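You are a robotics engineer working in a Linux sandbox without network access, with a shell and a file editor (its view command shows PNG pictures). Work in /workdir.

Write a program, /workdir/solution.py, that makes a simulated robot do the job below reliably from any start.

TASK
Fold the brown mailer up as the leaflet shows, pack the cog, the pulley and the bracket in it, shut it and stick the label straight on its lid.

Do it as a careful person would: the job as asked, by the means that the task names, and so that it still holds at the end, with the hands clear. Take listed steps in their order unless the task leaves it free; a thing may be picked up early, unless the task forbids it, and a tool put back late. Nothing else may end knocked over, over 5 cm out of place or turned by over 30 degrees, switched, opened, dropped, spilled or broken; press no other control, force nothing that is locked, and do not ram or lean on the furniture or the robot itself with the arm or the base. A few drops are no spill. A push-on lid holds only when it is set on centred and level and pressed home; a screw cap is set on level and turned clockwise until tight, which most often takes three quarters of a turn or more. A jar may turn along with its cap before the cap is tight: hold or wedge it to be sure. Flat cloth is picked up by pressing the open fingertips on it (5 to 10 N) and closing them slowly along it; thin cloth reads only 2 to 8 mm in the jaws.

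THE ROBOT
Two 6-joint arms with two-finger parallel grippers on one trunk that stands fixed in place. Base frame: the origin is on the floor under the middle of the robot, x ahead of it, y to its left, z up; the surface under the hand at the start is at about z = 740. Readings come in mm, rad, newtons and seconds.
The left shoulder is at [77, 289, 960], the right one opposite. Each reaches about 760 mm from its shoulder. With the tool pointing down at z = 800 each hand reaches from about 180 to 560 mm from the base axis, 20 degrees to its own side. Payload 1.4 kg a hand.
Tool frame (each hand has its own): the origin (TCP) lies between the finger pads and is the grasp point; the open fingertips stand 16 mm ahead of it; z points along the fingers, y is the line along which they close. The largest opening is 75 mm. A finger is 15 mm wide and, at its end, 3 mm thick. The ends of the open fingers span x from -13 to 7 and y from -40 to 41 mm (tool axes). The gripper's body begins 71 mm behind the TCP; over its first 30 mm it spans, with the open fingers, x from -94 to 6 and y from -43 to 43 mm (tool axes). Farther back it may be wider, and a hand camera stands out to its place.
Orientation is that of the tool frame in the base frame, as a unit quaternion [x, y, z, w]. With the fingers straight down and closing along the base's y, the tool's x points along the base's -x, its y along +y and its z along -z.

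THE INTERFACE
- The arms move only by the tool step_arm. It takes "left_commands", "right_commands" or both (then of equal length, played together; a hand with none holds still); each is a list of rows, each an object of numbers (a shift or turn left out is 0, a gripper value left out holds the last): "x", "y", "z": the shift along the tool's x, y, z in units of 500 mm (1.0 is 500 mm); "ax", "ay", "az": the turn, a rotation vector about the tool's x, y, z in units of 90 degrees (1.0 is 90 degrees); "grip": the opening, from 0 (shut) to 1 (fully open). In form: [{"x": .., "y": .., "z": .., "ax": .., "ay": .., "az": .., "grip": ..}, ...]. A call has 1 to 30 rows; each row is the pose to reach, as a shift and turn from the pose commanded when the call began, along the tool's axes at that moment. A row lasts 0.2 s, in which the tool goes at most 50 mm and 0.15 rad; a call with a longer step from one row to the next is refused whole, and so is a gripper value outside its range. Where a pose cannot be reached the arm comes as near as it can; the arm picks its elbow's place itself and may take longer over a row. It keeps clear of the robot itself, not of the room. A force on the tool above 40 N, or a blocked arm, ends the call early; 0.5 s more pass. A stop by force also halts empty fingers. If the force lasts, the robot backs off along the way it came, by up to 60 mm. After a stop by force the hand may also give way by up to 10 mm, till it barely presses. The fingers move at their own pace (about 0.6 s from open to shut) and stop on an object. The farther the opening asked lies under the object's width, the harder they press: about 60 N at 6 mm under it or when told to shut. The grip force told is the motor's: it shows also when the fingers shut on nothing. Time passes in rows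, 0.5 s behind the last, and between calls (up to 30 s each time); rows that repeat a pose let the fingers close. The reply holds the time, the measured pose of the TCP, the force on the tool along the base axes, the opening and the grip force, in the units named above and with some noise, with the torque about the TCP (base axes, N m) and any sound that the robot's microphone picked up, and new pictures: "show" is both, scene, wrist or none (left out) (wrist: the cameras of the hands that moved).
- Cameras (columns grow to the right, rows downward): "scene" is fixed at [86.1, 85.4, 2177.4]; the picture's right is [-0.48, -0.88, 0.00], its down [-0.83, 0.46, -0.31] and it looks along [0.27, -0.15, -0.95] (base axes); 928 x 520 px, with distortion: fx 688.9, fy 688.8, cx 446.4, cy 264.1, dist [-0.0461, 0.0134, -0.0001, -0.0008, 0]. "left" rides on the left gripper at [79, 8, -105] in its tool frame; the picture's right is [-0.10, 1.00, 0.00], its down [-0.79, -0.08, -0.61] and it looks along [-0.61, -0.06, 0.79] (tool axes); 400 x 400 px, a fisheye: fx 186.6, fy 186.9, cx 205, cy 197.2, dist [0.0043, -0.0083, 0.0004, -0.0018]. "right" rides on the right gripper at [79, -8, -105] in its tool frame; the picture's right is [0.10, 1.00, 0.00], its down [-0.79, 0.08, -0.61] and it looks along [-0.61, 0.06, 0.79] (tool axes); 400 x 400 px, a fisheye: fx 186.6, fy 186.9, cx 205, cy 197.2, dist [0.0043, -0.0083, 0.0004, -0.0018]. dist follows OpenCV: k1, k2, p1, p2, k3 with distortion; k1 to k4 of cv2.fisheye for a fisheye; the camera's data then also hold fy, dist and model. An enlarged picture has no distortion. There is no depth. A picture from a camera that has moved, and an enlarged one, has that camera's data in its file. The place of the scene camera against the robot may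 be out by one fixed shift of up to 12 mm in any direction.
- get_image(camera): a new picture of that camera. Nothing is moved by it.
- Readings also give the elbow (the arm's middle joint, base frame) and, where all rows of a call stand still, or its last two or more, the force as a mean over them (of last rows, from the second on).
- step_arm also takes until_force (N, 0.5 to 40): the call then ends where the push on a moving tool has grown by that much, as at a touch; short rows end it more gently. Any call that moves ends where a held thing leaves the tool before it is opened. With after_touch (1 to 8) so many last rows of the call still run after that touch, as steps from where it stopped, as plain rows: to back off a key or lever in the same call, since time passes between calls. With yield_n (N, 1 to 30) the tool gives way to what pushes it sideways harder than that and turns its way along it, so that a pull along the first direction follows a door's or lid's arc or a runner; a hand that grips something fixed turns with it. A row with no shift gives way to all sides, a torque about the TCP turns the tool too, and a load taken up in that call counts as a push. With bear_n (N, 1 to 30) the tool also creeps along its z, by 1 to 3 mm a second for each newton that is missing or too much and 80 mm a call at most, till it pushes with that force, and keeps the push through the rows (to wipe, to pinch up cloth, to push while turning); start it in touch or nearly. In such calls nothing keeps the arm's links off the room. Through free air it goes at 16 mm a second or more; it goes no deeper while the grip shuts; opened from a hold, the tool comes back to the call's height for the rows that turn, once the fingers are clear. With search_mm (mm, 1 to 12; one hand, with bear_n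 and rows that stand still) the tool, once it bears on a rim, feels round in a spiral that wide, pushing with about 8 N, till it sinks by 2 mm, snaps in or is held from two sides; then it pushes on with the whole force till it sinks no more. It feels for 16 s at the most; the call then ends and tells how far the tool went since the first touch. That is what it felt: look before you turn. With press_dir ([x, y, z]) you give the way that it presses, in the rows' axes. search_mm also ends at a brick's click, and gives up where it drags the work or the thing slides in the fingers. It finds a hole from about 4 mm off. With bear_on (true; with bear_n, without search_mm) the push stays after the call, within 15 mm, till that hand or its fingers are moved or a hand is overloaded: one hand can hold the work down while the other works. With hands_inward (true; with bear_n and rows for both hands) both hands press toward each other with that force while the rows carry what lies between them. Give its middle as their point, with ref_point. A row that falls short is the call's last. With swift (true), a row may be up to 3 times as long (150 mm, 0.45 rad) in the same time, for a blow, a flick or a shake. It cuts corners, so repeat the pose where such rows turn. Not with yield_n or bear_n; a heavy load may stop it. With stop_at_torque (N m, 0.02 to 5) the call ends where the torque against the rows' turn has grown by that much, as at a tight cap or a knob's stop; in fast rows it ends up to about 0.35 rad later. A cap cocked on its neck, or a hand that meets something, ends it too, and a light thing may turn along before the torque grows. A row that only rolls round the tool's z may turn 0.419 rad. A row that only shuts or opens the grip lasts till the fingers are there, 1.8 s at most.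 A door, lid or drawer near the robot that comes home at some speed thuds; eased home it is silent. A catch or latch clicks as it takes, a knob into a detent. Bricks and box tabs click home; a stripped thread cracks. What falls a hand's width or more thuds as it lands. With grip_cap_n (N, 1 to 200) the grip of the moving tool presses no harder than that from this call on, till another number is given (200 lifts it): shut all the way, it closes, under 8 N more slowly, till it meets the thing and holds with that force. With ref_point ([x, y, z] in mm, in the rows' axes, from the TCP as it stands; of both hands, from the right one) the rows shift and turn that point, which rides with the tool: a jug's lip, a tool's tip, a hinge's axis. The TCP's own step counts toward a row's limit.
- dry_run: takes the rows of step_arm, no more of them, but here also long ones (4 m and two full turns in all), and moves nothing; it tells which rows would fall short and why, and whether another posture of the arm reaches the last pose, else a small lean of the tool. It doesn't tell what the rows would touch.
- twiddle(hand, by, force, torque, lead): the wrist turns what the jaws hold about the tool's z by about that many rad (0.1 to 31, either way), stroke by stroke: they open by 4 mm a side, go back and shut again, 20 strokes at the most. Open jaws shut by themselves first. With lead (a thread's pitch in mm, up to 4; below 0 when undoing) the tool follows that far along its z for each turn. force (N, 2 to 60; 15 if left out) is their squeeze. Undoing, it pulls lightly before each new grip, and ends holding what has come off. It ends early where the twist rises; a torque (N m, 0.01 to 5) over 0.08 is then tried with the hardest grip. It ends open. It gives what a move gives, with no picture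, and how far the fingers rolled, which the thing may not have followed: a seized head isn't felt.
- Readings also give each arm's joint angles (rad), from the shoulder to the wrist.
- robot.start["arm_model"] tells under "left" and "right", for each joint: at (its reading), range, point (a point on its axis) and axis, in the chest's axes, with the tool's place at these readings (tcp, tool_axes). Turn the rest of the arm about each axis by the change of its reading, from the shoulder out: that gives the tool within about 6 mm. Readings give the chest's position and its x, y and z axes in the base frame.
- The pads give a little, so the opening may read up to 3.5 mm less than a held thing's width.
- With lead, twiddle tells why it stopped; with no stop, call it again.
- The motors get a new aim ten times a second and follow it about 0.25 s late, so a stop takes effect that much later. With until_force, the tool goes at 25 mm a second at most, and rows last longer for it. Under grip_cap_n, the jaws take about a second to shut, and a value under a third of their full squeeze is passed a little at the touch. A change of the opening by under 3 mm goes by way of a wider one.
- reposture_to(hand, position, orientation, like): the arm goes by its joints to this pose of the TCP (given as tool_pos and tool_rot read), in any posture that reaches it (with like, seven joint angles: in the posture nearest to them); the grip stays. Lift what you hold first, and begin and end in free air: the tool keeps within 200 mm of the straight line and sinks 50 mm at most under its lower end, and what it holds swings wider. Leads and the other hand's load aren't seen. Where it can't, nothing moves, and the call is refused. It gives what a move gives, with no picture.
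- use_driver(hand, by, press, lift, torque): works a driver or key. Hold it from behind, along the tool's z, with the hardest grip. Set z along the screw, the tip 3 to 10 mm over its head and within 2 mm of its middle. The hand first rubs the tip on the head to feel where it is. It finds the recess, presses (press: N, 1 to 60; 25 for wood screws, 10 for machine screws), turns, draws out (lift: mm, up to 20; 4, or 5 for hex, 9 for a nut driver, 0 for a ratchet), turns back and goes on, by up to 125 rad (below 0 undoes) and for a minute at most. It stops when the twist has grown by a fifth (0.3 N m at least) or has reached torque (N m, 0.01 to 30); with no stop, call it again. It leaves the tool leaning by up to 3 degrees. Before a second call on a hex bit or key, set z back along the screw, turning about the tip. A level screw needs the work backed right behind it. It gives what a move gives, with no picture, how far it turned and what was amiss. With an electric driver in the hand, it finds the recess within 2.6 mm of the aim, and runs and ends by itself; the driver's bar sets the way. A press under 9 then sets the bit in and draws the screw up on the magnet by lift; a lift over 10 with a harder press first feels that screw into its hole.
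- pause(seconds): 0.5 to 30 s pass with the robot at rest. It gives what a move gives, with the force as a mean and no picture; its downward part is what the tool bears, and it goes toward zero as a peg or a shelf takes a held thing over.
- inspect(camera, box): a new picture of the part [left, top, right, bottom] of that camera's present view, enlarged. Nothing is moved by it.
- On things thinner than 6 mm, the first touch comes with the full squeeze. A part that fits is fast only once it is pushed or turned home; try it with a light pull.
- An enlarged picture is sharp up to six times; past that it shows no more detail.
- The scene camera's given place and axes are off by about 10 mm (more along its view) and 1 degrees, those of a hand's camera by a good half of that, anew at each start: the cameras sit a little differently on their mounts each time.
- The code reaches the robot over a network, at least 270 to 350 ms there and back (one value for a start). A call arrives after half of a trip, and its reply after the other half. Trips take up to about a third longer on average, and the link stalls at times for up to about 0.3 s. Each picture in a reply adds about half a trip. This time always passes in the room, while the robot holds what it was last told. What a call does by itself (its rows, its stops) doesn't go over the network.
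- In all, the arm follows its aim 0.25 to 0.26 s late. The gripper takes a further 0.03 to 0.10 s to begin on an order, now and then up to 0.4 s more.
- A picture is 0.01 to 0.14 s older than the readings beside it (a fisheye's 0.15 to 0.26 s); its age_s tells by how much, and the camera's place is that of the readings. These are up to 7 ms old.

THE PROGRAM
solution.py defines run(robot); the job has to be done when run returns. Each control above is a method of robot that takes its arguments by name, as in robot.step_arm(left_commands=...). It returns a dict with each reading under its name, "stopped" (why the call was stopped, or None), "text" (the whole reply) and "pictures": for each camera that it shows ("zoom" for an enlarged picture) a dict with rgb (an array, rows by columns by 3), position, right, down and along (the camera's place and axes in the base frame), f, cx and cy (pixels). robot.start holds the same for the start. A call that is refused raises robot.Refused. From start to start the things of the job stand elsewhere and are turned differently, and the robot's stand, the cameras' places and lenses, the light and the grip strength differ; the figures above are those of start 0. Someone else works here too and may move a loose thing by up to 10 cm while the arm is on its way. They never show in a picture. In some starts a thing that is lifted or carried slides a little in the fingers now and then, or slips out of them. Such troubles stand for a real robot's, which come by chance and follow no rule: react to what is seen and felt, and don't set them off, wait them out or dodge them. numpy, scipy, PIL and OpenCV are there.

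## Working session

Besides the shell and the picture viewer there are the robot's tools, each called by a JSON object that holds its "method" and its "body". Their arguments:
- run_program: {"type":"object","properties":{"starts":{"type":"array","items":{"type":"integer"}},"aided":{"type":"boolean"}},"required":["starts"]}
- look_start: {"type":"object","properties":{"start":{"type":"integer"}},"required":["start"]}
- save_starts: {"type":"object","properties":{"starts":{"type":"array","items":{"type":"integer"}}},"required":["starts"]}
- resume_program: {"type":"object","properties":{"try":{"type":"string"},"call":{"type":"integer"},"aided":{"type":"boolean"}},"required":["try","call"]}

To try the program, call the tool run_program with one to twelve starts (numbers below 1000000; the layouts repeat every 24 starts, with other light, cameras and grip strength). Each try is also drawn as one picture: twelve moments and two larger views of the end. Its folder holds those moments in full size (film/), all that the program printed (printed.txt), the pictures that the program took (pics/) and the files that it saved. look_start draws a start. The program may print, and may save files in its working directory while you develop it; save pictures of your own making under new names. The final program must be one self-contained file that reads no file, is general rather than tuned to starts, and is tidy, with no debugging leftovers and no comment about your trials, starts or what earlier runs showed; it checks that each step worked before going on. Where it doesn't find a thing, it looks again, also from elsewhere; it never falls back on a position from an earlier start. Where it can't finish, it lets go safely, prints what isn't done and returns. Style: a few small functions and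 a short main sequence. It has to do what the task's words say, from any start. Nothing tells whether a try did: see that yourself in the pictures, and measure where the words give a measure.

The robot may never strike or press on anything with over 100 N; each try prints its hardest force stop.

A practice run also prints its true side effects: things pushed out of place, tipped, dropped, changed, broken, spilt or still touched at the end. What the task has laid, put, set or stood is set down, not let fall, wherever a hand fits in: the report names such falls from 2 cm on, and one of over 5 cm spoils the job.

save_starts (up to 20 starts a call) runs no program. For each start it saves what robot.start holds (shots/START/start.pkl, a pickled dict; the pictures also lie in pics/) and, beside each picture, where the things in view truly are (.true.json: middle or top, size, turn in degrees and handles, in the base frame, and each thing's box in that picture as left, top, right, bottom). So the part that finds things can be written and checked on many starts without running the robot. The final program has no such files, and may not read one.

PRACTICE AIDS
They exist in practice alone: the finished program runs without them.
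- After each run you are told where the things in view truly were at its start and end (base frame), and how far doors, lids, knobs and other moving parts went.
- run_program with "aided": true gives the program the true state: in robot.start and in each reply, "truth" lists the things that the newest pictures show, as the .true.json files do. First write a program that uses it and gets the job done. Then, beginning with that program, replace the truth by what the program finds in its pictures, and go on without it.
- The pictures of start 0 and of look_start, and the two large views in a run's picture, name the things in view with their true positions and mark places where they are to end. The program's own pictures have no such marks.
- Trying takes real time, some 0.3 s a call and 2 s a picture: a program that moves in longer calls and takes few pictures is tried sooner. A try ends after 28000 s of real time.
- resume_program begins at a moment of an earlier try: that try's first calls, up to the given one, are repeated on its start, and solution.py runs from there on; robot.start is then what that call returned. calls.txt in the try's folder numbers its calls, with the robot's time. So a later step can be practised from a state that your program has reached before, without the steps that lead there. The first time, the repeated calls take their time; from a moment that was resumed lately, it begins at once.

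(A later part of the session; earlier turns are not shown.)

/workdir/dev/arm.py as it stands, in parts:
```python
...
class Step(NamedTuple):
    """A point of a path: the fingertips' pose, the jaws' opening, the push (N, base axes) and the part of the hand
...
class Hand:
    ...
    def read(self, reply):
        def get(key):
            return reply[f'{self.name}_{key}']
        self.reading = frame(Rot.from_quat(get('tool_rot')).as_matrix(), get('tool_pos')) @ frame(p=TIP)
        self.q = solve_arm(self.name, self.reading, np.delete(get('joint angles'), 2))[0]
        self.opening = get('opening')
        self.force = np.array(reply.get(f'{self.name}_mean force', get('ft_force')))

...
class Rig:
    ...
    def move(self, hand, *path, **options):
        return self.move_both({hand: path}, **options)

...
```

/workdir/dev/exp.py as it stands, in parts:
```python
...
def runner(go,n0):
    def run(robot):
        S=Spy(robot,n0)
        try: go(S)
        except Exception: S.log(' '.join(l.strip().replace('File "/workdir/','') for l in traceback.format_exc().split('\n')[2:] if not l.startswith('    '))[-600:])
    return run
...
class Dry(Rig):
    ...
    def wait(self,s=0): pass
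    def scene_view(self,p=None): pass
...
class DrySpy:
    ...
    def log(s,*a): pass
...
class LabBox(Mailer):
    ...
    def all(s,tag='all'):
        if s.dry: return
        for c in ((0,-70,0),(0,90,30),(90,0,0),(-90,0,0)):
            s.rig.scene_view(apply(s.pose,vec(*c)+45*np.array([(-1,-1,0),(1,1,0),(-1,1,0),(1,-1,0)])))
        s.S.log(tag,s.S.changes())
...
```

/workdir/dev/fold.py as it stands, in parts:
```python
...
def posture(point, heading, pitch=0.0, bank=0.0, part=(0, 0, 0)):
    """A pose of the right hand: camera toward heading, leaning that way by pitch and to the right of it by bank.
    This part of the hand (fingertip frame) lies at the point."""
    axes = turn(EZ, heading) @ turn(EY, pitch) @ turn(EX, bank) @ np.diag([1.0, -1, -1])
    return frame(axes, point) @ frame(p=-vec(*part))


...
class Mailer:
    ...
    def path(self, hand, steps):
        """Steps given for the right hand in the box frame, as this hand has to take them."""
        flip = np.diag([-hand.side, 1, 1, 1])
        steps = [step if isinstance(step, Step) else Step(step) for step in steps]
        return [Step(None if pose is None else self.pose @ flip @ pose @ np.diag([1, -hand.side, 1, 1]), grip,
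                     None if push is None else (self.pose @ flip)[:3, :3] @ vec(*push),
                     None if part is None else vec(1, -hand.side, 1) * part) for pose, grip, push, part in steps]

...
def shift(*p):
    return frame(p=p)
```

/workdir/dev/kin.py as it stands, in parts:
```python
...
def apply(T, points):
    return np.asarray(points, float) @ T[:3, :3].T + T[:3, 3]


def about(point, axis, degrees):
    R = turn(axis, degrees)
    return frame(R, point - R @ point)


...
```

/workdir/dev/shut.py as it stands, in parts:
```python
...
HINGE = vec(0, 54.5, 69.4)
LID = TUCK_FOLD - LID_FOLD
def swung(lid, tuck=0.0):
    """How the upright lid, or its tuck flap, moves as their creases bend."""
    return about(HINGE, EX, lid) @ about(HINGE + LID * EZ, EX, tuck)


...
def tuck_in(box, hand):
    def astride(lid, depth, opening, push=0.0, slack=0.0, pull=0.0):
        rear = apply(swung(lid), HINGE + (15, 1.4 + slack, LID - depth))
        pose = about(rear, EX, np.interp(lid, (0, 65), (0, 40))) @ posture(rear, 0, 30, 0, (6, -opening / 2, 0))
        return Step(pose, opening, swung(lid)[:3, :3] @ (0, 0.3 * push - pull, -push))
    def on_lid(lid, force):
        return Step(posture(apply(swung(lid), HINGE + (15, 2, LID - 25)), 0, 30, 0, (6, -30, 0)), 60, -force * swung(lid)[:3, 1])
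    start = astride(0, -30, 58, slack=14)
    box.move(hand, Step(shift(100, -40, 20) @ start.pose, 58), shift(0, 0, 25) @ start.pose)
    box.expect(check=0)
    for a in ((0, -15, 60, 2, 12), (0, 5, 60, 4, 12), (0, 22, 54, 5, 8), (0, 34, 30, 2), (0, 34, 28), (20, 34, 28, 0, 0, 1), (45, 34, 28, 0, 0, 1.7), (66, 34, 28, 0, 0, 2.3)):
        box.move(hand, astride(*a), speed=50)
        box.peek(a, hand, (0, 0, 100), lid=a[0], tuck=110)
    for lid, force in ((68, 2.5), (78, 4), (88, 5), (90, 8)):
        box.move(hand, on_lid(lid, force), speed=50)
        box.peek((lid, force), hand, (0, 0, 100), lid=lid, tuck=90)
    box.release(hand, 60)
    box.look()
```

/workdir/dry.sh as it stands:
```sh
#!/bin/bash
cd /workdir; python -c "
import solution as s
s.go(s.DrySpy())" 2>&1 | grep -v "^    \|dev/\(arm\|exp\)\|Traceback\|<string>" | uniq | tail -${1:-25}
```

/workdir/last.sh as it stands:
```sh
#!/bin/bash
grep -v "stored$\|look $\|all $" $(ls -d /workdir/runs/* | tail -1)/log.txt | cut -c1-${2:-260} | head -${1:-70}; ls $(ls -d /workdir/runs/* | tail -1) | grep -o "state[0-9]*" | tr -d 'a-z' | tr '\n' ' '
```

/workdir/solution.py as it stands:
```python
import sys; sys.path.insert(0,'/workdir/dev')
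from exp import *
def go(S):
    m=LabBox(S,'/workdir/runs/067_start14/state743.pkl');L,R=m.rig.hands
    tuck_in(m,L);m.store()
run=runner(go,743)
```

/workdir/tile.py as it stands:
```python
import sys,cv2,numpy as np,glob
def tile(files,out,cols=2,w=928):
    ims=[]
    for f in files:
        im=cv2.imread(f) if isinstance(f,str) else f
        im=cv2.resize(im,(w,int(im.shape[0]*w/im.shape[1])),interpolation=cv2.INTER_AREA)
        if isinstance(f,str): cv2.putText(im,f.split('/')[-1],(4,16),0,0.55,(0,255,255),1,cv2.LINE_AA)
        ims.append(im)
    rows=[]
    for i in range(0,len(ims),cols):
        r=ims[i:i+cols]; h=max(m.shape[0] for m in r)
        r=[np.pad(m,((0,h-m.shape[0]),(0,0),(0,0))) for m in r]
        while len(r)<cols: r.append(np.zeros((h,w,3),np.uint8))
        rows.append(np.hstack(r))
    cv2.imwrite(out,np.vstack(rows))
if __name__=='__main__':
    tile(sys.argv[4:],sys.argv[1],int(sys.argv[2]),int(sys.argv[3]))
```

```bash
cd /workdir; python - <<'E'
s=open('dev/shut.py').read()
s=s.replace("    return about(HINGE, EX, lid)","    return shift(0, np.interp(lid, (0, 15), (0, -4)), 0) @ about(HINGE, EX, lid)")
s=s.replace("(0, 5, 60, 4, 12), (0, 22, 54, 5, 8), (0, 34, 30, 2), (0, 34, 28), (20, 34, 28, 0, 0, 1), (45, 34, 28, 0, 0, 1.7), (66, 34, 28, 0, 0, 2.3)","(0, 5, 60, 3, 12), (0, 22, 54, 4, 8), (0, 34, 28, 2), (20, 34, 28, 0, 0, 1.5), (45, 34, 28, 0, 0, 2.5), (66, 34, 28, 0, 0, 3), (78, 34, 28, 0, 0, 3.5)")
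s=s.replace("LID - 25)), 0, 30, 0, (6, -30, 0)), 60,","LID - 30)), 0, 30, 0, (6, -10, 0)), 20,").replace("(68, 2.5), (78, 4), (88, 5), (90, 8)","(78, 3.5), (88, 5), (90, 8)")
open('dev/shut.py','w').write(s)
E
./dry.sh
```

```text
tuck_in:76 ['margin 0.06']
```

{"method": "resume_program", "body": {"try": "067_start14", "call": 743, "aided": true}}

```text
start 14: the program ran to its end; ended at 1108 s after 27 calls; force stops 0; side effects: post box lid is still touched; post box flap is still touched; post box right roll is still touched; picture: runs/070_start14/film.png
truly, at the start (base frame, mm): brown mailer middle [342.0, 29.0, 741.0], turned -108.0 degrees; cog middle [511.0, 156.0, 748.0], turned -55.0 degrees; brown mailer inside top [346.0, 28.0, 743.0], turned -108.0 degrees; pulley middle [432.0, 298.0, 748.0], turned 138.0 degrees; bracket middle [541.0, 264.0, 748.0], turned -125.0 degrees; label middle [510.0, -414.0, 815.0], turned -96.0 degrees; brown mailer right outer wall middle [302.0, -92.0, 741.0], turned to -0.0 degrees (shut 90.0, open 0.0); brown mailer right wall top middle [290.0, -127.0, 741.0], turned to -0.0 degrees (shut 90.0, open 0.0); brown mailer right inner wall middle [279.0, -162.0, 741.0], turned to -0.0 degrees (shut 90.0, open 0.0); brown mailer right back ear middle [387.0, -104.0, 741.0], turned to 0.0 degrees (shut 90.0, open 0.0); brown mailer right front ear middle [227.0, -51.0, 741.0], turned to -0.0 degrees (shut 90.0, open 0.0); brown mailer back wall middle [424.0, 2.0, 741.0], turned to -0.0 degrees (shut 90.0, open 0.0); brown mailer right lid wing middle [469.0, -126.0, 741.0], turned to 0.0 degrees (shut 90.0, open 0.0); brown mailer front wall middle [262.0, 56.0, 741.0], turned to 0.0 degrees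 (shut 90.0, open 0.0); brown mailer lid middle [503.0, -24.0, 741.0], turned to -0.0 degrees (shut 90.0, open 0.0); brown mailer left back ear middle [458.0, 110.0, 741.0], turned to 0.0 degrees (shut 90.0, open 0.0)
truly, at the end (base frame, mm): brown mailer middle [417.0, 3.0, 741.0], turned -78.0 degrees; brown mailer inside top [421.0, 4.0, 743.0], turned -78.0 degrees; pulley middle [438.0, 7.0, 751.0], turned 150.0 degrees; bracket middle [427.0, 66.0, 751.0], turned -65.0 degrees; label middle [510.0, -414.0, 815.0], turned -96.0 degrees; brown mailer right wall top middle [436.0, -85.0, 810.0], turned to 84.6 degrees (shut 90.0, open 0.0); brown mailer right lid wing middle [442.0, -76.0, 829.0], turned to 88.2 degrees (shut 90.0, open 0.0); brown mailer tuck flap middle [387.0, -4.0, 863.0], turned to 88.4 degrees (shut 90.0, open 0.0); brown mailer right outer wall middle [437.0, -88.0, 776.0], turned to 89.6 degrees (shut 90.0, open 0.0); brown mailer right inner wall middle [436.0, -81.0, 777.0], turned to 94.8 degrees (shut 90.0, open 0.0); brown mailer right back ear middle [468.0, -78.0, 776.0], turned to 89.4 degrees (shut 90.0, open 0.0); brown mailer right front ear middle [408.0, -91.0, 775.0], turned to 89.4 degrees (shut 90.0, open 0.0); brown mailer lid middle [442.0, 9.0, 846.0], turned to 48.8 degrees (shut 90.0, open 0.0); brown mailer left lid wing middle [407.0, 85.0, 829.0], turned to 90.1 degrees (shut 90.0, open 0.0); brown mailer left wall top middle [398.0, 91.0, 810.0], turned to 86.3 degrees (shut 90.0, open 0.0); brown mailer back wall middle [471.0, 15.0, 775.0], turned to 83.3 degrees (shut 90.0, open 0.0)
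truly, parts that move: brown mailer right outer wall turns from 90 (shut) to 0 (open) degrees: -0 at the start, -0 to 90.4 on the way, 89.6 at the end; brown mailer right wall top turns from 90 (shut) to 0 (open) degrees: -0 at the start, -0 to 84.7 on the way, 84.6 at the end; brown mailer right inner wall turns from 90 (shut) to 0 (open) degrees: -0 at the start, -0 to 94.8 on the way, 94.8 at the end; brown mailer right back ear turns from 90 (shut) to 0 (open) degrees: 0 at the start, 0 to 90.7 on the way, 89.4 at the end; brown mailer right front ear turns from 90 (shut) to 0 (open) degrees: -0 at the start, -0 to 90 on the way, 89.4 at the end; brown mailer back wall turns from 90 (shut) to 0 (open) degrees: -0 at the start, -0 to 91.1 on the way, 83.3 at the end; brown mailer right lid wing turns from 90 (shut) to 0 (open) degrees: 0 at the start, 0 to 89 on the way, 88.2 at the end; brown mailer front wall turns from 90 (shut) to 0 (open) degrees: 0 at the start, 0 to 88.7 on the way, 88.7 at the end
```

```bash
cd /workdir; ./last.sh 60 200
```

```text
#746 (0, -15, 60, 2, 12) 10 38 187 | 10 39 182 | F 0.1 0.4 -0.2 | tuck=81
#748 (0, 5, 60, 3, 12) 10 38 167 | 12 39 162 | F -0.4 0.2 1.4 | tuck=103
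#750 (0, 22, 54, 4, 8) 10 37 150 | 12 40 144 | F -0.5 0.2 3.1 | lid=4 tuck=124
#752 (0, 34, 28, 2) 10 42 138 | 12 43 139 | F 2.5 -4.6 3.0 | tuck=142
#754 (20, 34, 28, 0, 0, 1.5) 10 15 132 | 11 18 133 | F -0.7 5.2 2.1 | back=91 lid=12
#756 (45, 34, 28, 0, 0, 2.5) 10 -9 113 | 11 -3 120 | F -1.6 4.9 1.9 | lid=32
#758 (66, 34, 28, 0, 0, 3) 10 -22 91 | 10 -23 92 | F 1.1 -0.5 5.3 | RW=89 lid=61 tuck=135
#760 (78, 34, 28, 0, 0, 3.5) 10 -26 78 | 11 -30 75 | F 0.3 -0.5 4.0 | lid=77 tuck=130
#762 (78, 3.5) 10 -27 89 | 11 -7 114 | F 3.8 -2.2 11.7 | lid=56 tuck=139
#764 (88, 5) 10 -29 77 | 11 -7 111 | F 7.0 -5.7 19.4 | lid=58
#766 (90, 8) 10 -29 74 | 11 -7 110 | F 6.0 -6.2 20.7 | RBE=91
#767 STOP row 7 (left hand): the held thing left the tool
#770 look RBE=89 X=417 lid=49 tuck=88 yaw=-78
770 
```

```bash
cd /workdir; python - <<'E'
s=open('dev/shut.py').read()
s=s.replace("(78, 34, 28, 0, 0, 3.5))","(76, 34, 28, 0, 0, 3.3), (76, 14, 34, -1.5, 0, 2.5))")
s=s.replace("LID - 30)), 0, 30, 0, (6, -10, 0)), 20,","LID - 16)), 0, 30, 0, (6, -20, 0)), 40,").replace("(78, 3.5), (88, 5), (90, 8)","(80, 3), (88, 4), (90, 8)")
open('dev/shut.py','w').write(s)
E
./dry.sh
```

```text
tuck_in:76 ['margin 0.06']
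```

{"method": "resume_program", "body": {"try": "067_start14", "call": 743, "aided": true}}

```text
start 14: the program ran to its end; ended at 1108 s after 27 calls; force stops 0; side effects: post box right roll is still touched; picture: runs/071_start14/film.png
truly, at the start (base frame, mm): brown mailer middle [342.0, 29.0, 741.0], turned -108.0 degrees; cog middle [511.0, 156.0, 748.0], turned -55.0 degrees; brown mailer inside top [346.0, 28.0, 743.0], turned -108.0 degrees; pulley middle [432.0, 298.0, 748.0], turned 138.0 degrees; bracket middle [541.0, 264.0, 748.0], turned -125.0 degrees; label middle [510.0, -414.0, 815.0], turned -96.0 degrees; brown mailer right outer wall middle [302.0, -92.0, 741.0], turned to -0.0 degrees (shut 90.0, open 0.0); brown mailer right wall top middle [290.0, -127.0, 741.0], turned to -0.0 degrees (shut 90.0, open 0.0); brown mailer right inner wall middle [279.0, -162.0, 741.0], turned to -0.0 degrees (shut 90.0, open 0.0); brown mailer right back ear middle [387.0, -104.0, 741.0], turned to 0.0 degrees (shut 90.0, open 0.0); brown mailer right front ear middle [227.0, -51.0, 741.0], turned to -0.0 degrees (shut 90.0, open 0.0); brown mailer back wall middle [424.0, 2.0, 741.0], turned to -0.0 degrees (shut 90.0, open 0.0); brown mailer right lid wing middle [469.0, -126.0, 741.0], turned to 0.0 degrees (shut 90.0, open 0.0); brown mailer front wall middle [262.0, 56.0, 741.0], turned to 0.0 degrees (shut 90.0, open 0.0); brown mailer lid middle [503.0, -24.0, 741.0], turned to -0.0 degrees (shut 90.0, open 0.0); brown mailer left back ear middle [458.0, 110.0, 741.0], turned to 0.0 degrees (shut 90.0, open 0.0)
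truly, at the end (base frame, mm): brown mailer middle [430.0, 4.0, 741.0], turned -87.0 degrees; brown mailer inside top [434.0, 4.0, 743.0], turned -87.0 degrees; pulley middle [451.0, 5.0, 751.0], turned 139.0 degrees; bracket middle [450.0, 64.0, 751.0], turned -75.0 degrees; label middle [510.0, -414.0, 815.0], turned -96.0 degrees; brown mailer right wall top middle [434.0, -85.0, 810.0], turned to 84.7 degrees (shut 90.0, open 0.0); brown mailer right lid wing middle [429.0, -78.0, 800.0], turned to 88.9 degrees (shut 90.0, open 0.0); brown mailer right outer wall middle [434.0, -89.0, 776.0], turned to 89.9 degrees (shut 90.0, open 0.0); brown mailer right inner wall middle [434.0, -82.0, 777.0], turned to 94.6 degrees (shut 90.0, open 0.0); brown mailer right front ear middle [401.0, -87.0, 777.0], turned to 89.6 degrees (shut 90.0, open 0.0); brown mailer tuck flap middle [381.0, 2.0, 809.0], turned to 99.8 degrees (shut 90.0, open 0.0); brown mailer lid middle [432.0, 4.0, 824.0], turned to 71.5 degrees (shut 90.0, open 0.0); brown mailer front wall middle [374.0, 1.0, 775.0], turned to 82.9 degrees (shut 90.0, open 0.0); brown mailer left wall top middle [425.0, 94.0, 810.0], turned to 86.6 degrees (shut 90.0, open 0.0); brown mailer left lid wing middle [421.0, 86.0, 800.0], turned to 89.7 degrees (shut 90.0, open 0.0); brown mailer back wall middle [480.0, 7.0, 776.0], turned to 91.1 degrees (shut 90.0, open 0.0)
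truly, parts that move: brown mailer right outer wall turns from 90 (shut) to 0 (open) degrees: -0 at the start, -0 to 90.1 on the way, 89.9 at the end; brown mailer right wall top turns from 90 (shut) to 0 (open) degrees: -0 at the start, -0 to 84.7 on the way, 84.7 at the end; brown mailer right inner wall turns from 90 (shut) to 0 (open) degrees: -0 at the start, -0 to 94.7 on the way, 94.6 at the end; brown mailer right back ear turns from 90 (shut) to 0 (open) degrees: 0 at the start, 0 to 0 on the way, 0 at the end; brown mailer right front ear turns from 90 (shut) to 0 (open) degrees: -0 at the start, -0 to 89.6 on the way, 89.6 at the end; brown mailer back wall turns from 90 (shut) to 0 (open) degrees: -0 at the start, -0 to 91.1 on the way, 91.1 at the end; brown mailer right lid wing turns from 90 (shut) to 0 (open) degrees: 0 at the start, 0 to 89.2 on the way, 88.9 at the end; brown mailer front wall turns from 90 (shut) to 0 (open) degrees: 0 at the start, 0 to 88.7 on the way, 82.9 at the end
```

```bash
cd /workdir; ./last.sh 60 200 | tail -9
```

```text
#756 (45, 34, 28, 0, 0, 2.5) 10 -9 113 | 11 -2 119 | F 0.8 1.9 3.1 | lid=32 tuck=142
#758 (66, 34, 28, 0, 0, 3) 10 -22 91 | 11 -23 91 | F 0.8 0.0 4.7 | RW=89 lid=62 tuck=136
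#760 (76, 34, 28, 0, 0, 3.3) 10 -26 80 | 11 -28 78 | F 0.2 0.5 3.8 | lid=74 tuck=132
#762 (76, 14, 34, -1.5, 0, 2.5) 10 -47 83 | 11 -49 80 | F 0.6 2.6 1.2 | X=430 front=83 tuck=99
#764 (80, 3) 10 -52 89 | 13 -57 84 | F -0.4 -1.3 1.9 | lid=82 tuck=95 yaw=-87
#766 (88, 4) 10 -53 77 | 13 -59 70 | F -0.4 -0.4 1.6 | lid=91 tuck=89
#768 (90, 8) 10 -53 74 | 14 -58 68 | F 0.4 -0.6 7.2 | 
#770 look lid=72 tuck=100
770 
```

```bash
cd /workdir; cat > solution.py <<'E'
import sys; sys.path.insert(0,'/workdir/dev')
from exp import *
def go(S):
    m=LabBox(S,'/workdir/runs/071_start14/state770.pkl');L,R=m.rig.hands
    def on_lid(lid, force,g=50,b=20):
        p=apply(swung(lid), HINGE + (25, 2, LID - 20))
        return Step(about(p,EX,b)@posture(p, 0, 30, 0, (6, -g/2, 0)), g, -force * swung(lid)[:3, 1])
    def up(tag): m.move(L,on_lid(88,0),on_lid(55,0),speed=40);m.rig.wait(2);m.all(tag);m.S.log([m.S.folds[k] for k in('lid','tuck','front','back')])
    m.move(L,on_lid(60,0),on_lid(90,5),speed=50);m.all('down')
    m.move(L,on_lid(90,5,22),Step(),Step(),speed=30);m.all('squeezed');m.S.log(L.opening)
    m.move(L,on_lid(90,5),speed=30);m.all('opened');up('up1')
    m.move(L,on_lid(90,20),speed=50);m.all('hard');up('up2')
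    m.move(L,on_lid(90,5),speed=50)
    for i in range(4): m.rig.wait(30)
    up('up3')
    for i in range(4): m.move(L,on_lid(90,5),on_lid(60,0),speed=100)
    up('up4')
run=runner(go,770)
E

```

```text
(no output)
```

{"method": "resume_program", "body": {"try": "071_start14", "call": 770, "aided": true}}

```text
start 14: the program ran to its end; ended at 1290 s after 53 calls; force stops 0; side effects: post box right roll is still touched; picture: runs/072_start14/film.png
truly, at the start (base frame, mm): brown mailer middle [342.0, 29.0, 741.0], turned -108.0 degrees; cog middle [511.0, 156.0, 748.0], turned -55.0 degrees; brown mailer inside top [346.0, 28.0, 743.0], turned -108.0 degrees; pulley middle [432.0, 298.0, 748.0], turned 138.0 degrees; bracket middle [541.0, 264.0, 748.0], turned -125.0 degrees; label middle [510.0, -414.0, 815.0], turned -96.0 degrees; brown mailer right outer wall middle [302.0, -92.0, 741.0], turned to -0.0 degrees (shut 90.0, open 0.0); brown mailer right wall top middle [290.0, -127.0, 741.0], turned to -0.0 degrees (shut 90.0, open 0.0); brown mailer right inner wall middle [279.0, -162.0, 741.0], turned to -0.0 degrees (shut 90.0, open 0.0); brown mailer right back ear middle [387.0, -104.0, 741.0], turned to 0.0 degrees (shut 90.0, open 0.0); brown mailer right front ear middle [227.0, -51.0, 741.0], turned to -0.0 degrees (shut 90.0, open 0.0); brown mailer back wall middle [424.0, 2.0, 741.0], turned to -0.0 degrees (shut 90.0, open 0.0); brown mailer right lid wing middle [469.0, -126.0, 741.0], turned to 0.0 degrees (shut 90.0, open 0.0); brown mailer front wall middle [262.0, 56.0, 741.0], turned to 0.0 degrees (shut 90.0, open 0.0); brown mailer lid middle [503.0, -24.0, 741.0], turned to -0.0 degrees (shut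 90.0, open 0.0); brown mailer left back ear middle [458.0, 110.0, 741.0], turned to 0.0 degrees (shut 90.0, open 0.0)
truly, at the end (base frame, mm): brown mailer middle [430.0, 4.0, 741.0], turned -87.0 degrees; label middle [510.0, -414.0, 815.0], turned -96.0 degrees; brown mailer right wall top middle [435.0, -85.0, 810.0], turned to 85.2 degrees (shut 90.0, open 0.0); brown mailer right lid wing middle [436.0, -78.0, 784.0], turned to 89.2 degrees (shut 90.0, open 0.0); brown mailer right outer wall middle [435.0, -89.0, 776.0], turned to 90.3 degrees (shut 90.0, open 0.0); brown mailer right inner wall middle [434.0, -82.0, 777.0], turned to 94.2 degrees (shut 90.0, open 0.0); brown mailer right front ear middle [405.0, -87.0, 775.0], turned to 89.8 degrees (shut 90.0, open 0.0); brown mailer lid middle [431.0, 4.0, 809.0], turned to 89.6 degrees (shut 90.0, open 0.0); brown mailer tuck flap middle [382.0, 2.0, 779.0], turned to 89.9 degrees (shut 90.0, open 0.0); brown mailer left wall top middle [426.0, 94.0, 810.0], turned to 84.5 degrees (shut 90.0, open 0.0); brown mailer front wall middle [378.0, 2.0, 775.0], turned to 87.6 degrees (shut 90.0, open 0.0); brown mailer left lid wing middle [428.0, 87.0, 784.0], turned to 89.2 degrees (shut 90.0, open 0.0); brown mailer left inner wall middle [426.0, 90.0, 777.0], turned to 94.9 degrees (shut 90.0, open 0.0); brown mailer left outer wall middle [426.0, 98.0, 776.0], turned to 89.6 degrees (shut 90.0, open 0.0); brown mailer back wall middle [481.0, 7.0, 776.0], turned to 90.6 degrees (shut 90.0, open 0.0); label feeder middle [552.0, -419.0, 777.0], turned -96.0 degrees
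truly, parts that move: brown mailer right outer wall turns from 90 (shut) to 0 (open) degrees: -0 at the start, -0 to 90.3 on the way, 90.3 at the end; brown mailer right wall top turns from 90 (shut) to 0 (open) degrees: -0 at the start, -0 to 85.2 on the way, 85.2 at the end; brown mailer right inner wall turns from 90 (shut) to 0 (open) degrees: -0 at the start, -0 to 94.7 on the way, 94.2 at the end; brown mailer right back ear turns from 90 (shut) to 0 (open) degrees: 0 at the start, 0 to 0 on the way, 0 at the end; brown mailer right front ear turns from 90 (shut) to 0 (open) degrees: -0 at the start, -0 to 89.8 on the way, 89.8 at the end; brown mailer back wall turns from 90 (shut) to 0 (open) degrees: -0 at the start, -0 to 91.1 on the way, 90.6 at the end; brown mailer right lid wing turns from 90 (shut) to 0 (open) degrees: 0 at the start, 0 to 89.2 on the way, 89.2 at the end; brown mailer front wall turns from 90 (shut) to 0 (open) degrees: 0 at the start, 0 to 88.7 on the way, 87.6 at the end
```

```bash
cd /workdir; ./last.sh 60 200
```

```text
#775 down lid=92 tuck=88
#780 squeezed front=88
#780 21.8
#785 opened 
#791 up1 lid=85 tuck=94
#791 [84.8, 94.2, 87.8, 91.1]
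#796 hard LI=94 tuck=79
#802 up2 lid=80 tuck=93
#802 [79.8, 93.4, 87.8, 91.1]
#813 up3 LT=85 lid=84
#813 [83.5, 93.6, 87.6, 91.1]
#823 up4 lid=90 tuck=90
#823 [89.6, 89.9, 87.6, 91.1]
```

```bash
cd /workdir; python - <<'E'
s=open('solution.py').read()
a=s.index("    def up(tag)");b=s.index("run=runner")
s=s[:a]+'''    def st(tag): m.rig.scene_view(apply(m.pose,vec(-30,-30,70)+np.array([(-50,-50,0),(50,50,0)])));m.S.log(tag,[m.S.folds[k] for k in('lid','tuck','front','back')])
    for i in range(4): m.move(L,on_lid(60,0),on_lid(90,5),on_lid(55,0),speed=100);st('fast')
    m.move(L,on_lid(88,3),on_lid(88,3,16),Step(),Step(),speed=40);st('squeezed')
    m.move(L,on_lid(88,3),on_lid(55,0),speed=40);st('up')
    for i in range(3):
        m.move(L,on_lid(90,5),on_lid(55,0),speed=100);st('fast')
        m.move(L,on_lid(90,5),Step(),Step(),Step(),on_lid(88,0),on_lid(55,0),speed=40);st('slow')
    m.rig.wait(30);st('later')
'''+s[b:]
open('solution.py','w').write(s)
E

```

```text
(no output)
```

{"method": "resume_program", "body": {"try": "071_start14", "call": 770, "aided": true}}

```text
start 14: the program ran to its end; ended at 1183 s after 26 calls; force stops 0; side effects: post box right roll is still touched; picture: runs/073_start14/film.png
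truly, at the start (base frame, mm): brown mailer middle [342.0, 29.0, 741.0], turned -108.0 degrees; cog middle [511.0, 156.0, 748.0], turned -55.0 degrees; brown mailer inside top [346.0, 28.0, 743.0], turned -108.0 degrees; pulley middle [432.0, 298.0, 748.0], turned 138.0 degrees; bracket middle [541.0, 264.0, 748.0], turned -125.0 degrees; label middle [510.0, -414.0, 815.0], turned -96.0 degrees; brown mailer right outer wall middle [302.0, -92.0, 741.0], turned to -0.0 degrees (shut 90.0, open 0.0); brown mailer right wall top middle [290.0, -127.0, 741.0], turned to -0.0 degrees (shut 90.0, open 0.0); brown mailer right inner wall middle [279.0, -162.0, 741.0], turned to -0.0 degrees (shut 90.0, open 0.0); brown mailer right back ear middle [387.0, -104.0, 741.0], turned to 0.0 degrees (shut 90.0, open 0.0); brown mailer right front ear middle [227.0, -51.0, 741.0], turned to -0.0 degrees (shut 90.0, open 0.0); brown mailer back wall middle [424.0, 2.0, 741.0], turned to -0.0 degrees (shut 90.0, open 0.0); brown mailer right lid wing middle [469.0, -126.0, 741.0], turned to 0.0 degrees (shut 90.0, open 0.0); brown mailer front wall middle [262.0, 56.0, 741.0], turned to 0.0 degrees (shut 90.0, open 0.0); brown mailer lid middle [503.0, -24.0, 741.0], turned to -0.0 degrees (shut 90.0, open 0.0); brown mailer left back ear middle [458.0, 110.0, 741.0], turned to 0.0 degrees (shut 90.0, open 0.0)
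truly, at the end (base frame, mm): brown mailer middle [430.0, 5.0, 741.0], turned -88.0 degrees; brown mailer inside top [434.0, 5.0, 743.0], turned -88.0 degrees; label middle [510.0, -414.0, 815.0], turned -96.0 degrees; brown mailer right wall top middle [434.0, -85.0, 810.0], turned to 85.0 degrees (shut 90.0, open 0.0); brown mailer right lid wing middle [433.0, -78.0, 789.0], turned to 89.1 degrees (shut 90.0, open 0.0); brown mailer right outer wall middle [434.0, -88.0, 776.0], turned to 90.1 degrees (shut 90.0, open 0.0); brown mailer right inner wall middle [434.0, -81.0, 777.0], turned to 94.4 degrees (shut 90.0, open 0.0); brown mailer right front ear middle [404.0, -86.0, 775.0], turned to 89.6 degrees (shut 90.0, open 0.0); brown mailer lid middle [431.0, 5.0, 814.0], turned to 83.7 degrees (shut 90.0, open 0.0); brown mailer tuck flap middle [382.0, 3.0, 789.0], turned to 95.1 degrees (shut 90.0, open 0.0); brown mailer left wall top middle [427.0, 95.0, 810.0], turned to 86.1 degrees (shut 90.0, open 0.0); brown mailer front wall middle [378.0, 3.0, 775.0], turned to 88.3 degrees (shut 90.0, open 0.0); brown mailer left lid wing middle [426.0, 87.0, 789.0], turned to 89.6 degrees (shut 90.0, open 0.0); brown mailer left front ear middle [397.0, 94.0, 775.0], turned to 89.4 degrees (shut 90.0, open 0.0); brown mailer left inner wall middle [427.0, 91.0, 777.0], turned to 93.3 degrees (shut 90.0, open 0.0); brown mailer back wall middle [481.0, 7.0, 776.0], turned to 90.7 degrees (shut 90.0, open 0.0)
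truly, parts that move: brown mailer right outer wall turns from 90 (shut) to 0 (open) degrees: -0 at the start, -0 to 90.1 on the way, 90.1 at the end; brown mailer right wall top turns from 90 (shut) to 0 (open) degrees: -0 at the start, -0 to 85 on the way, 85 at the end; brown mailer right inner wall turns from 90 (shut) to 0 (open) degrees: -0 at the start, -0 to 94.6 on the way, 94.4 at the end; brown mailer right back ear turns from 90 (shut) to 0 (open) degrees: 0 at the start, 0 to 0 on the way, 0 at the end; brown mailer right front ear turns from 90 (shut) to 0 (open) degrees: -0 at the start, -0 to 89.7 on the way, 89.6 at the end; brown mailer back wall turns from 90 (shut) to 0 (open) degrees: -0 at the start, -0 to 91.1 on the way, 90.7 at the end; brown mailer right lid wing turns from 90 (shut) to 0 (open) degrees: 0 at the start, 0 to 89.2 on the way, 89.1 at the end; brown mailer front wall turns from 90 (shut) to 0 (open) degrees: 0 at the start, 0 to 88.4 on the way, 88.3 at the end
```

```bash
cd /workdir; ./last.sh 60 200
```

```text
#772 fast [69.8, 100.2, 82.9, 91.1]
#774 fast [69.2, 100.4, 82.9, 91.1]
#776 fast [69.6, 100.3, 82.9, 91.1]
#778 fast [69.6, 100.3, 82.9, 91.1]
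#780 squeezed [91.5, 88.1, 88.4, 91.1]
#782 up [84.1, 95.0, 88.4, 91.1]
#784 fast [79.2, 98.6, 88.4, 91.1]
#786 slow [84.5, 94.6, 88.4, 91.1]
#788 fast [79.9, 98.2, 88.4, 91.1]
#790 slow [83.3, 95.5, 88.4, 91.1]
#792 fast [84.5, 94.6, 88.4, 91.1]
#794 slow [84.5, 94.5, 88.4, 91.1]
#796 later [83.7, 95.1, 88.3, 91.1]
```

```bash
cd /workdir; ls; wc -l dev/*.py; cat solution.py; cat dry.sh last.sh mont.sh
```

```text
dev
dry.sh
e_front.py
last.sh
mont.sh
pics
runs
shots
solution.py
start0
t1.py
t10.py
t11.py
t12.py
t13.py
t14.py
t15.py
t16.py
t17.py
t18.py
t19.py
t2.py
t20.py
t21.py
t22.py
t23.py
t24.py
t3.py
t4.py
t5.py
t6.py
t7.py
t8.py
t9.py
tile.py
v
  213 dev/arm.py
   82 dev/box.py
   77 dev/calib.py
  128 dev/cam.py
   61 dev/dbg.py
   48 dev/design.py
  114 dev/exp.py
   63 dev/fold.py
  113 dev/kin.py
   53 dev/shape.py
   85 dev/shut.py
  287 dev/steps.py
  169 dev/steps_old1.py
 1493 total
import sys; sys.path.insert(0,'/workdir/dev')
from exp import *
def go(S):
    m=LabBox(S,'/workdir/runs/071_start14/state770.pkl');L,R=m.rig.hands
    def on_lid(lid, force,g=50,b=20):
        p=apply(swung(lid), HINGE + (25, 2, LID - 20))
        return Step(about(p,EX,b)@posture(p, 0, 30, 0, (6, -g/2, 0)), g, -force * swung(lid)[:3, 1])
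    def st(tag): m.rig.scene_view(apply(m.pose,vec(-30,-30,70)+np.array([(-50,-50,0),(50,50,0)])));m.S.log(tag,[m.S.folds[k] for k in('lid','tuck','front','back')])
    for i in range(4): m.move(L,on_lid(60,0),on_lid(90,5),on_lid(55,0),speed=100);st('fast')
    m.move(L,on_lid(88,3),on_lid(88,3,16),Step(),Step(),speed=40);st('squeezed')
    m.move(L,on_lid(88,3),on_lid(55,0),speed=40);st('up')
    for i in range(3):
        m.move(L,on_lid(90,5),on_lid(55,0),speed=100);st('fast')
        m.move(L,on_lid(90,5),Step(),Step(),Step(),on_lid(88,0),on_lid(55,0),speed=40);st('slow')
    m.rig.wait(30);st('later')
run=runner(go,770)
#!/bin/bash
cd /workdir; python -c "
import solution as s
s.go(s.DrySpy())" 2>&1 | grep -v "^    \|dev/\(arm\|exp\)\|Traceback\|<string>" | uniq | tail -${1:-25}
#!/bin/bash
grep -v "stored$\|look $\|all $" $(ls -d /workdir/runs/* | tail -1)/log.txt | cut -c1-${2:-260} | head -${1:-70}; ls $(ls -d /workdir/runs/* | tail -1) | grep -o "state[0-9]*" | tr -d 'a-z' | tr '\n' ' '
#!/bin/bash
# montage of last run's pictures: cols width indices...
d=$(ls -d /workdir/runs/* | tail -1); c=$1; w=$2; shift; shift
F=($(ls $d/pics/*.png | sort -V)); o=()
if [ $# -eq 0 ]; then o=("${F[@]}"); else for i in "$@"; do o+=("${F[$i]}"); done; fi
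python /workdir/tile.py /workdir/v/a.png $c $w "${o[@]}"
```

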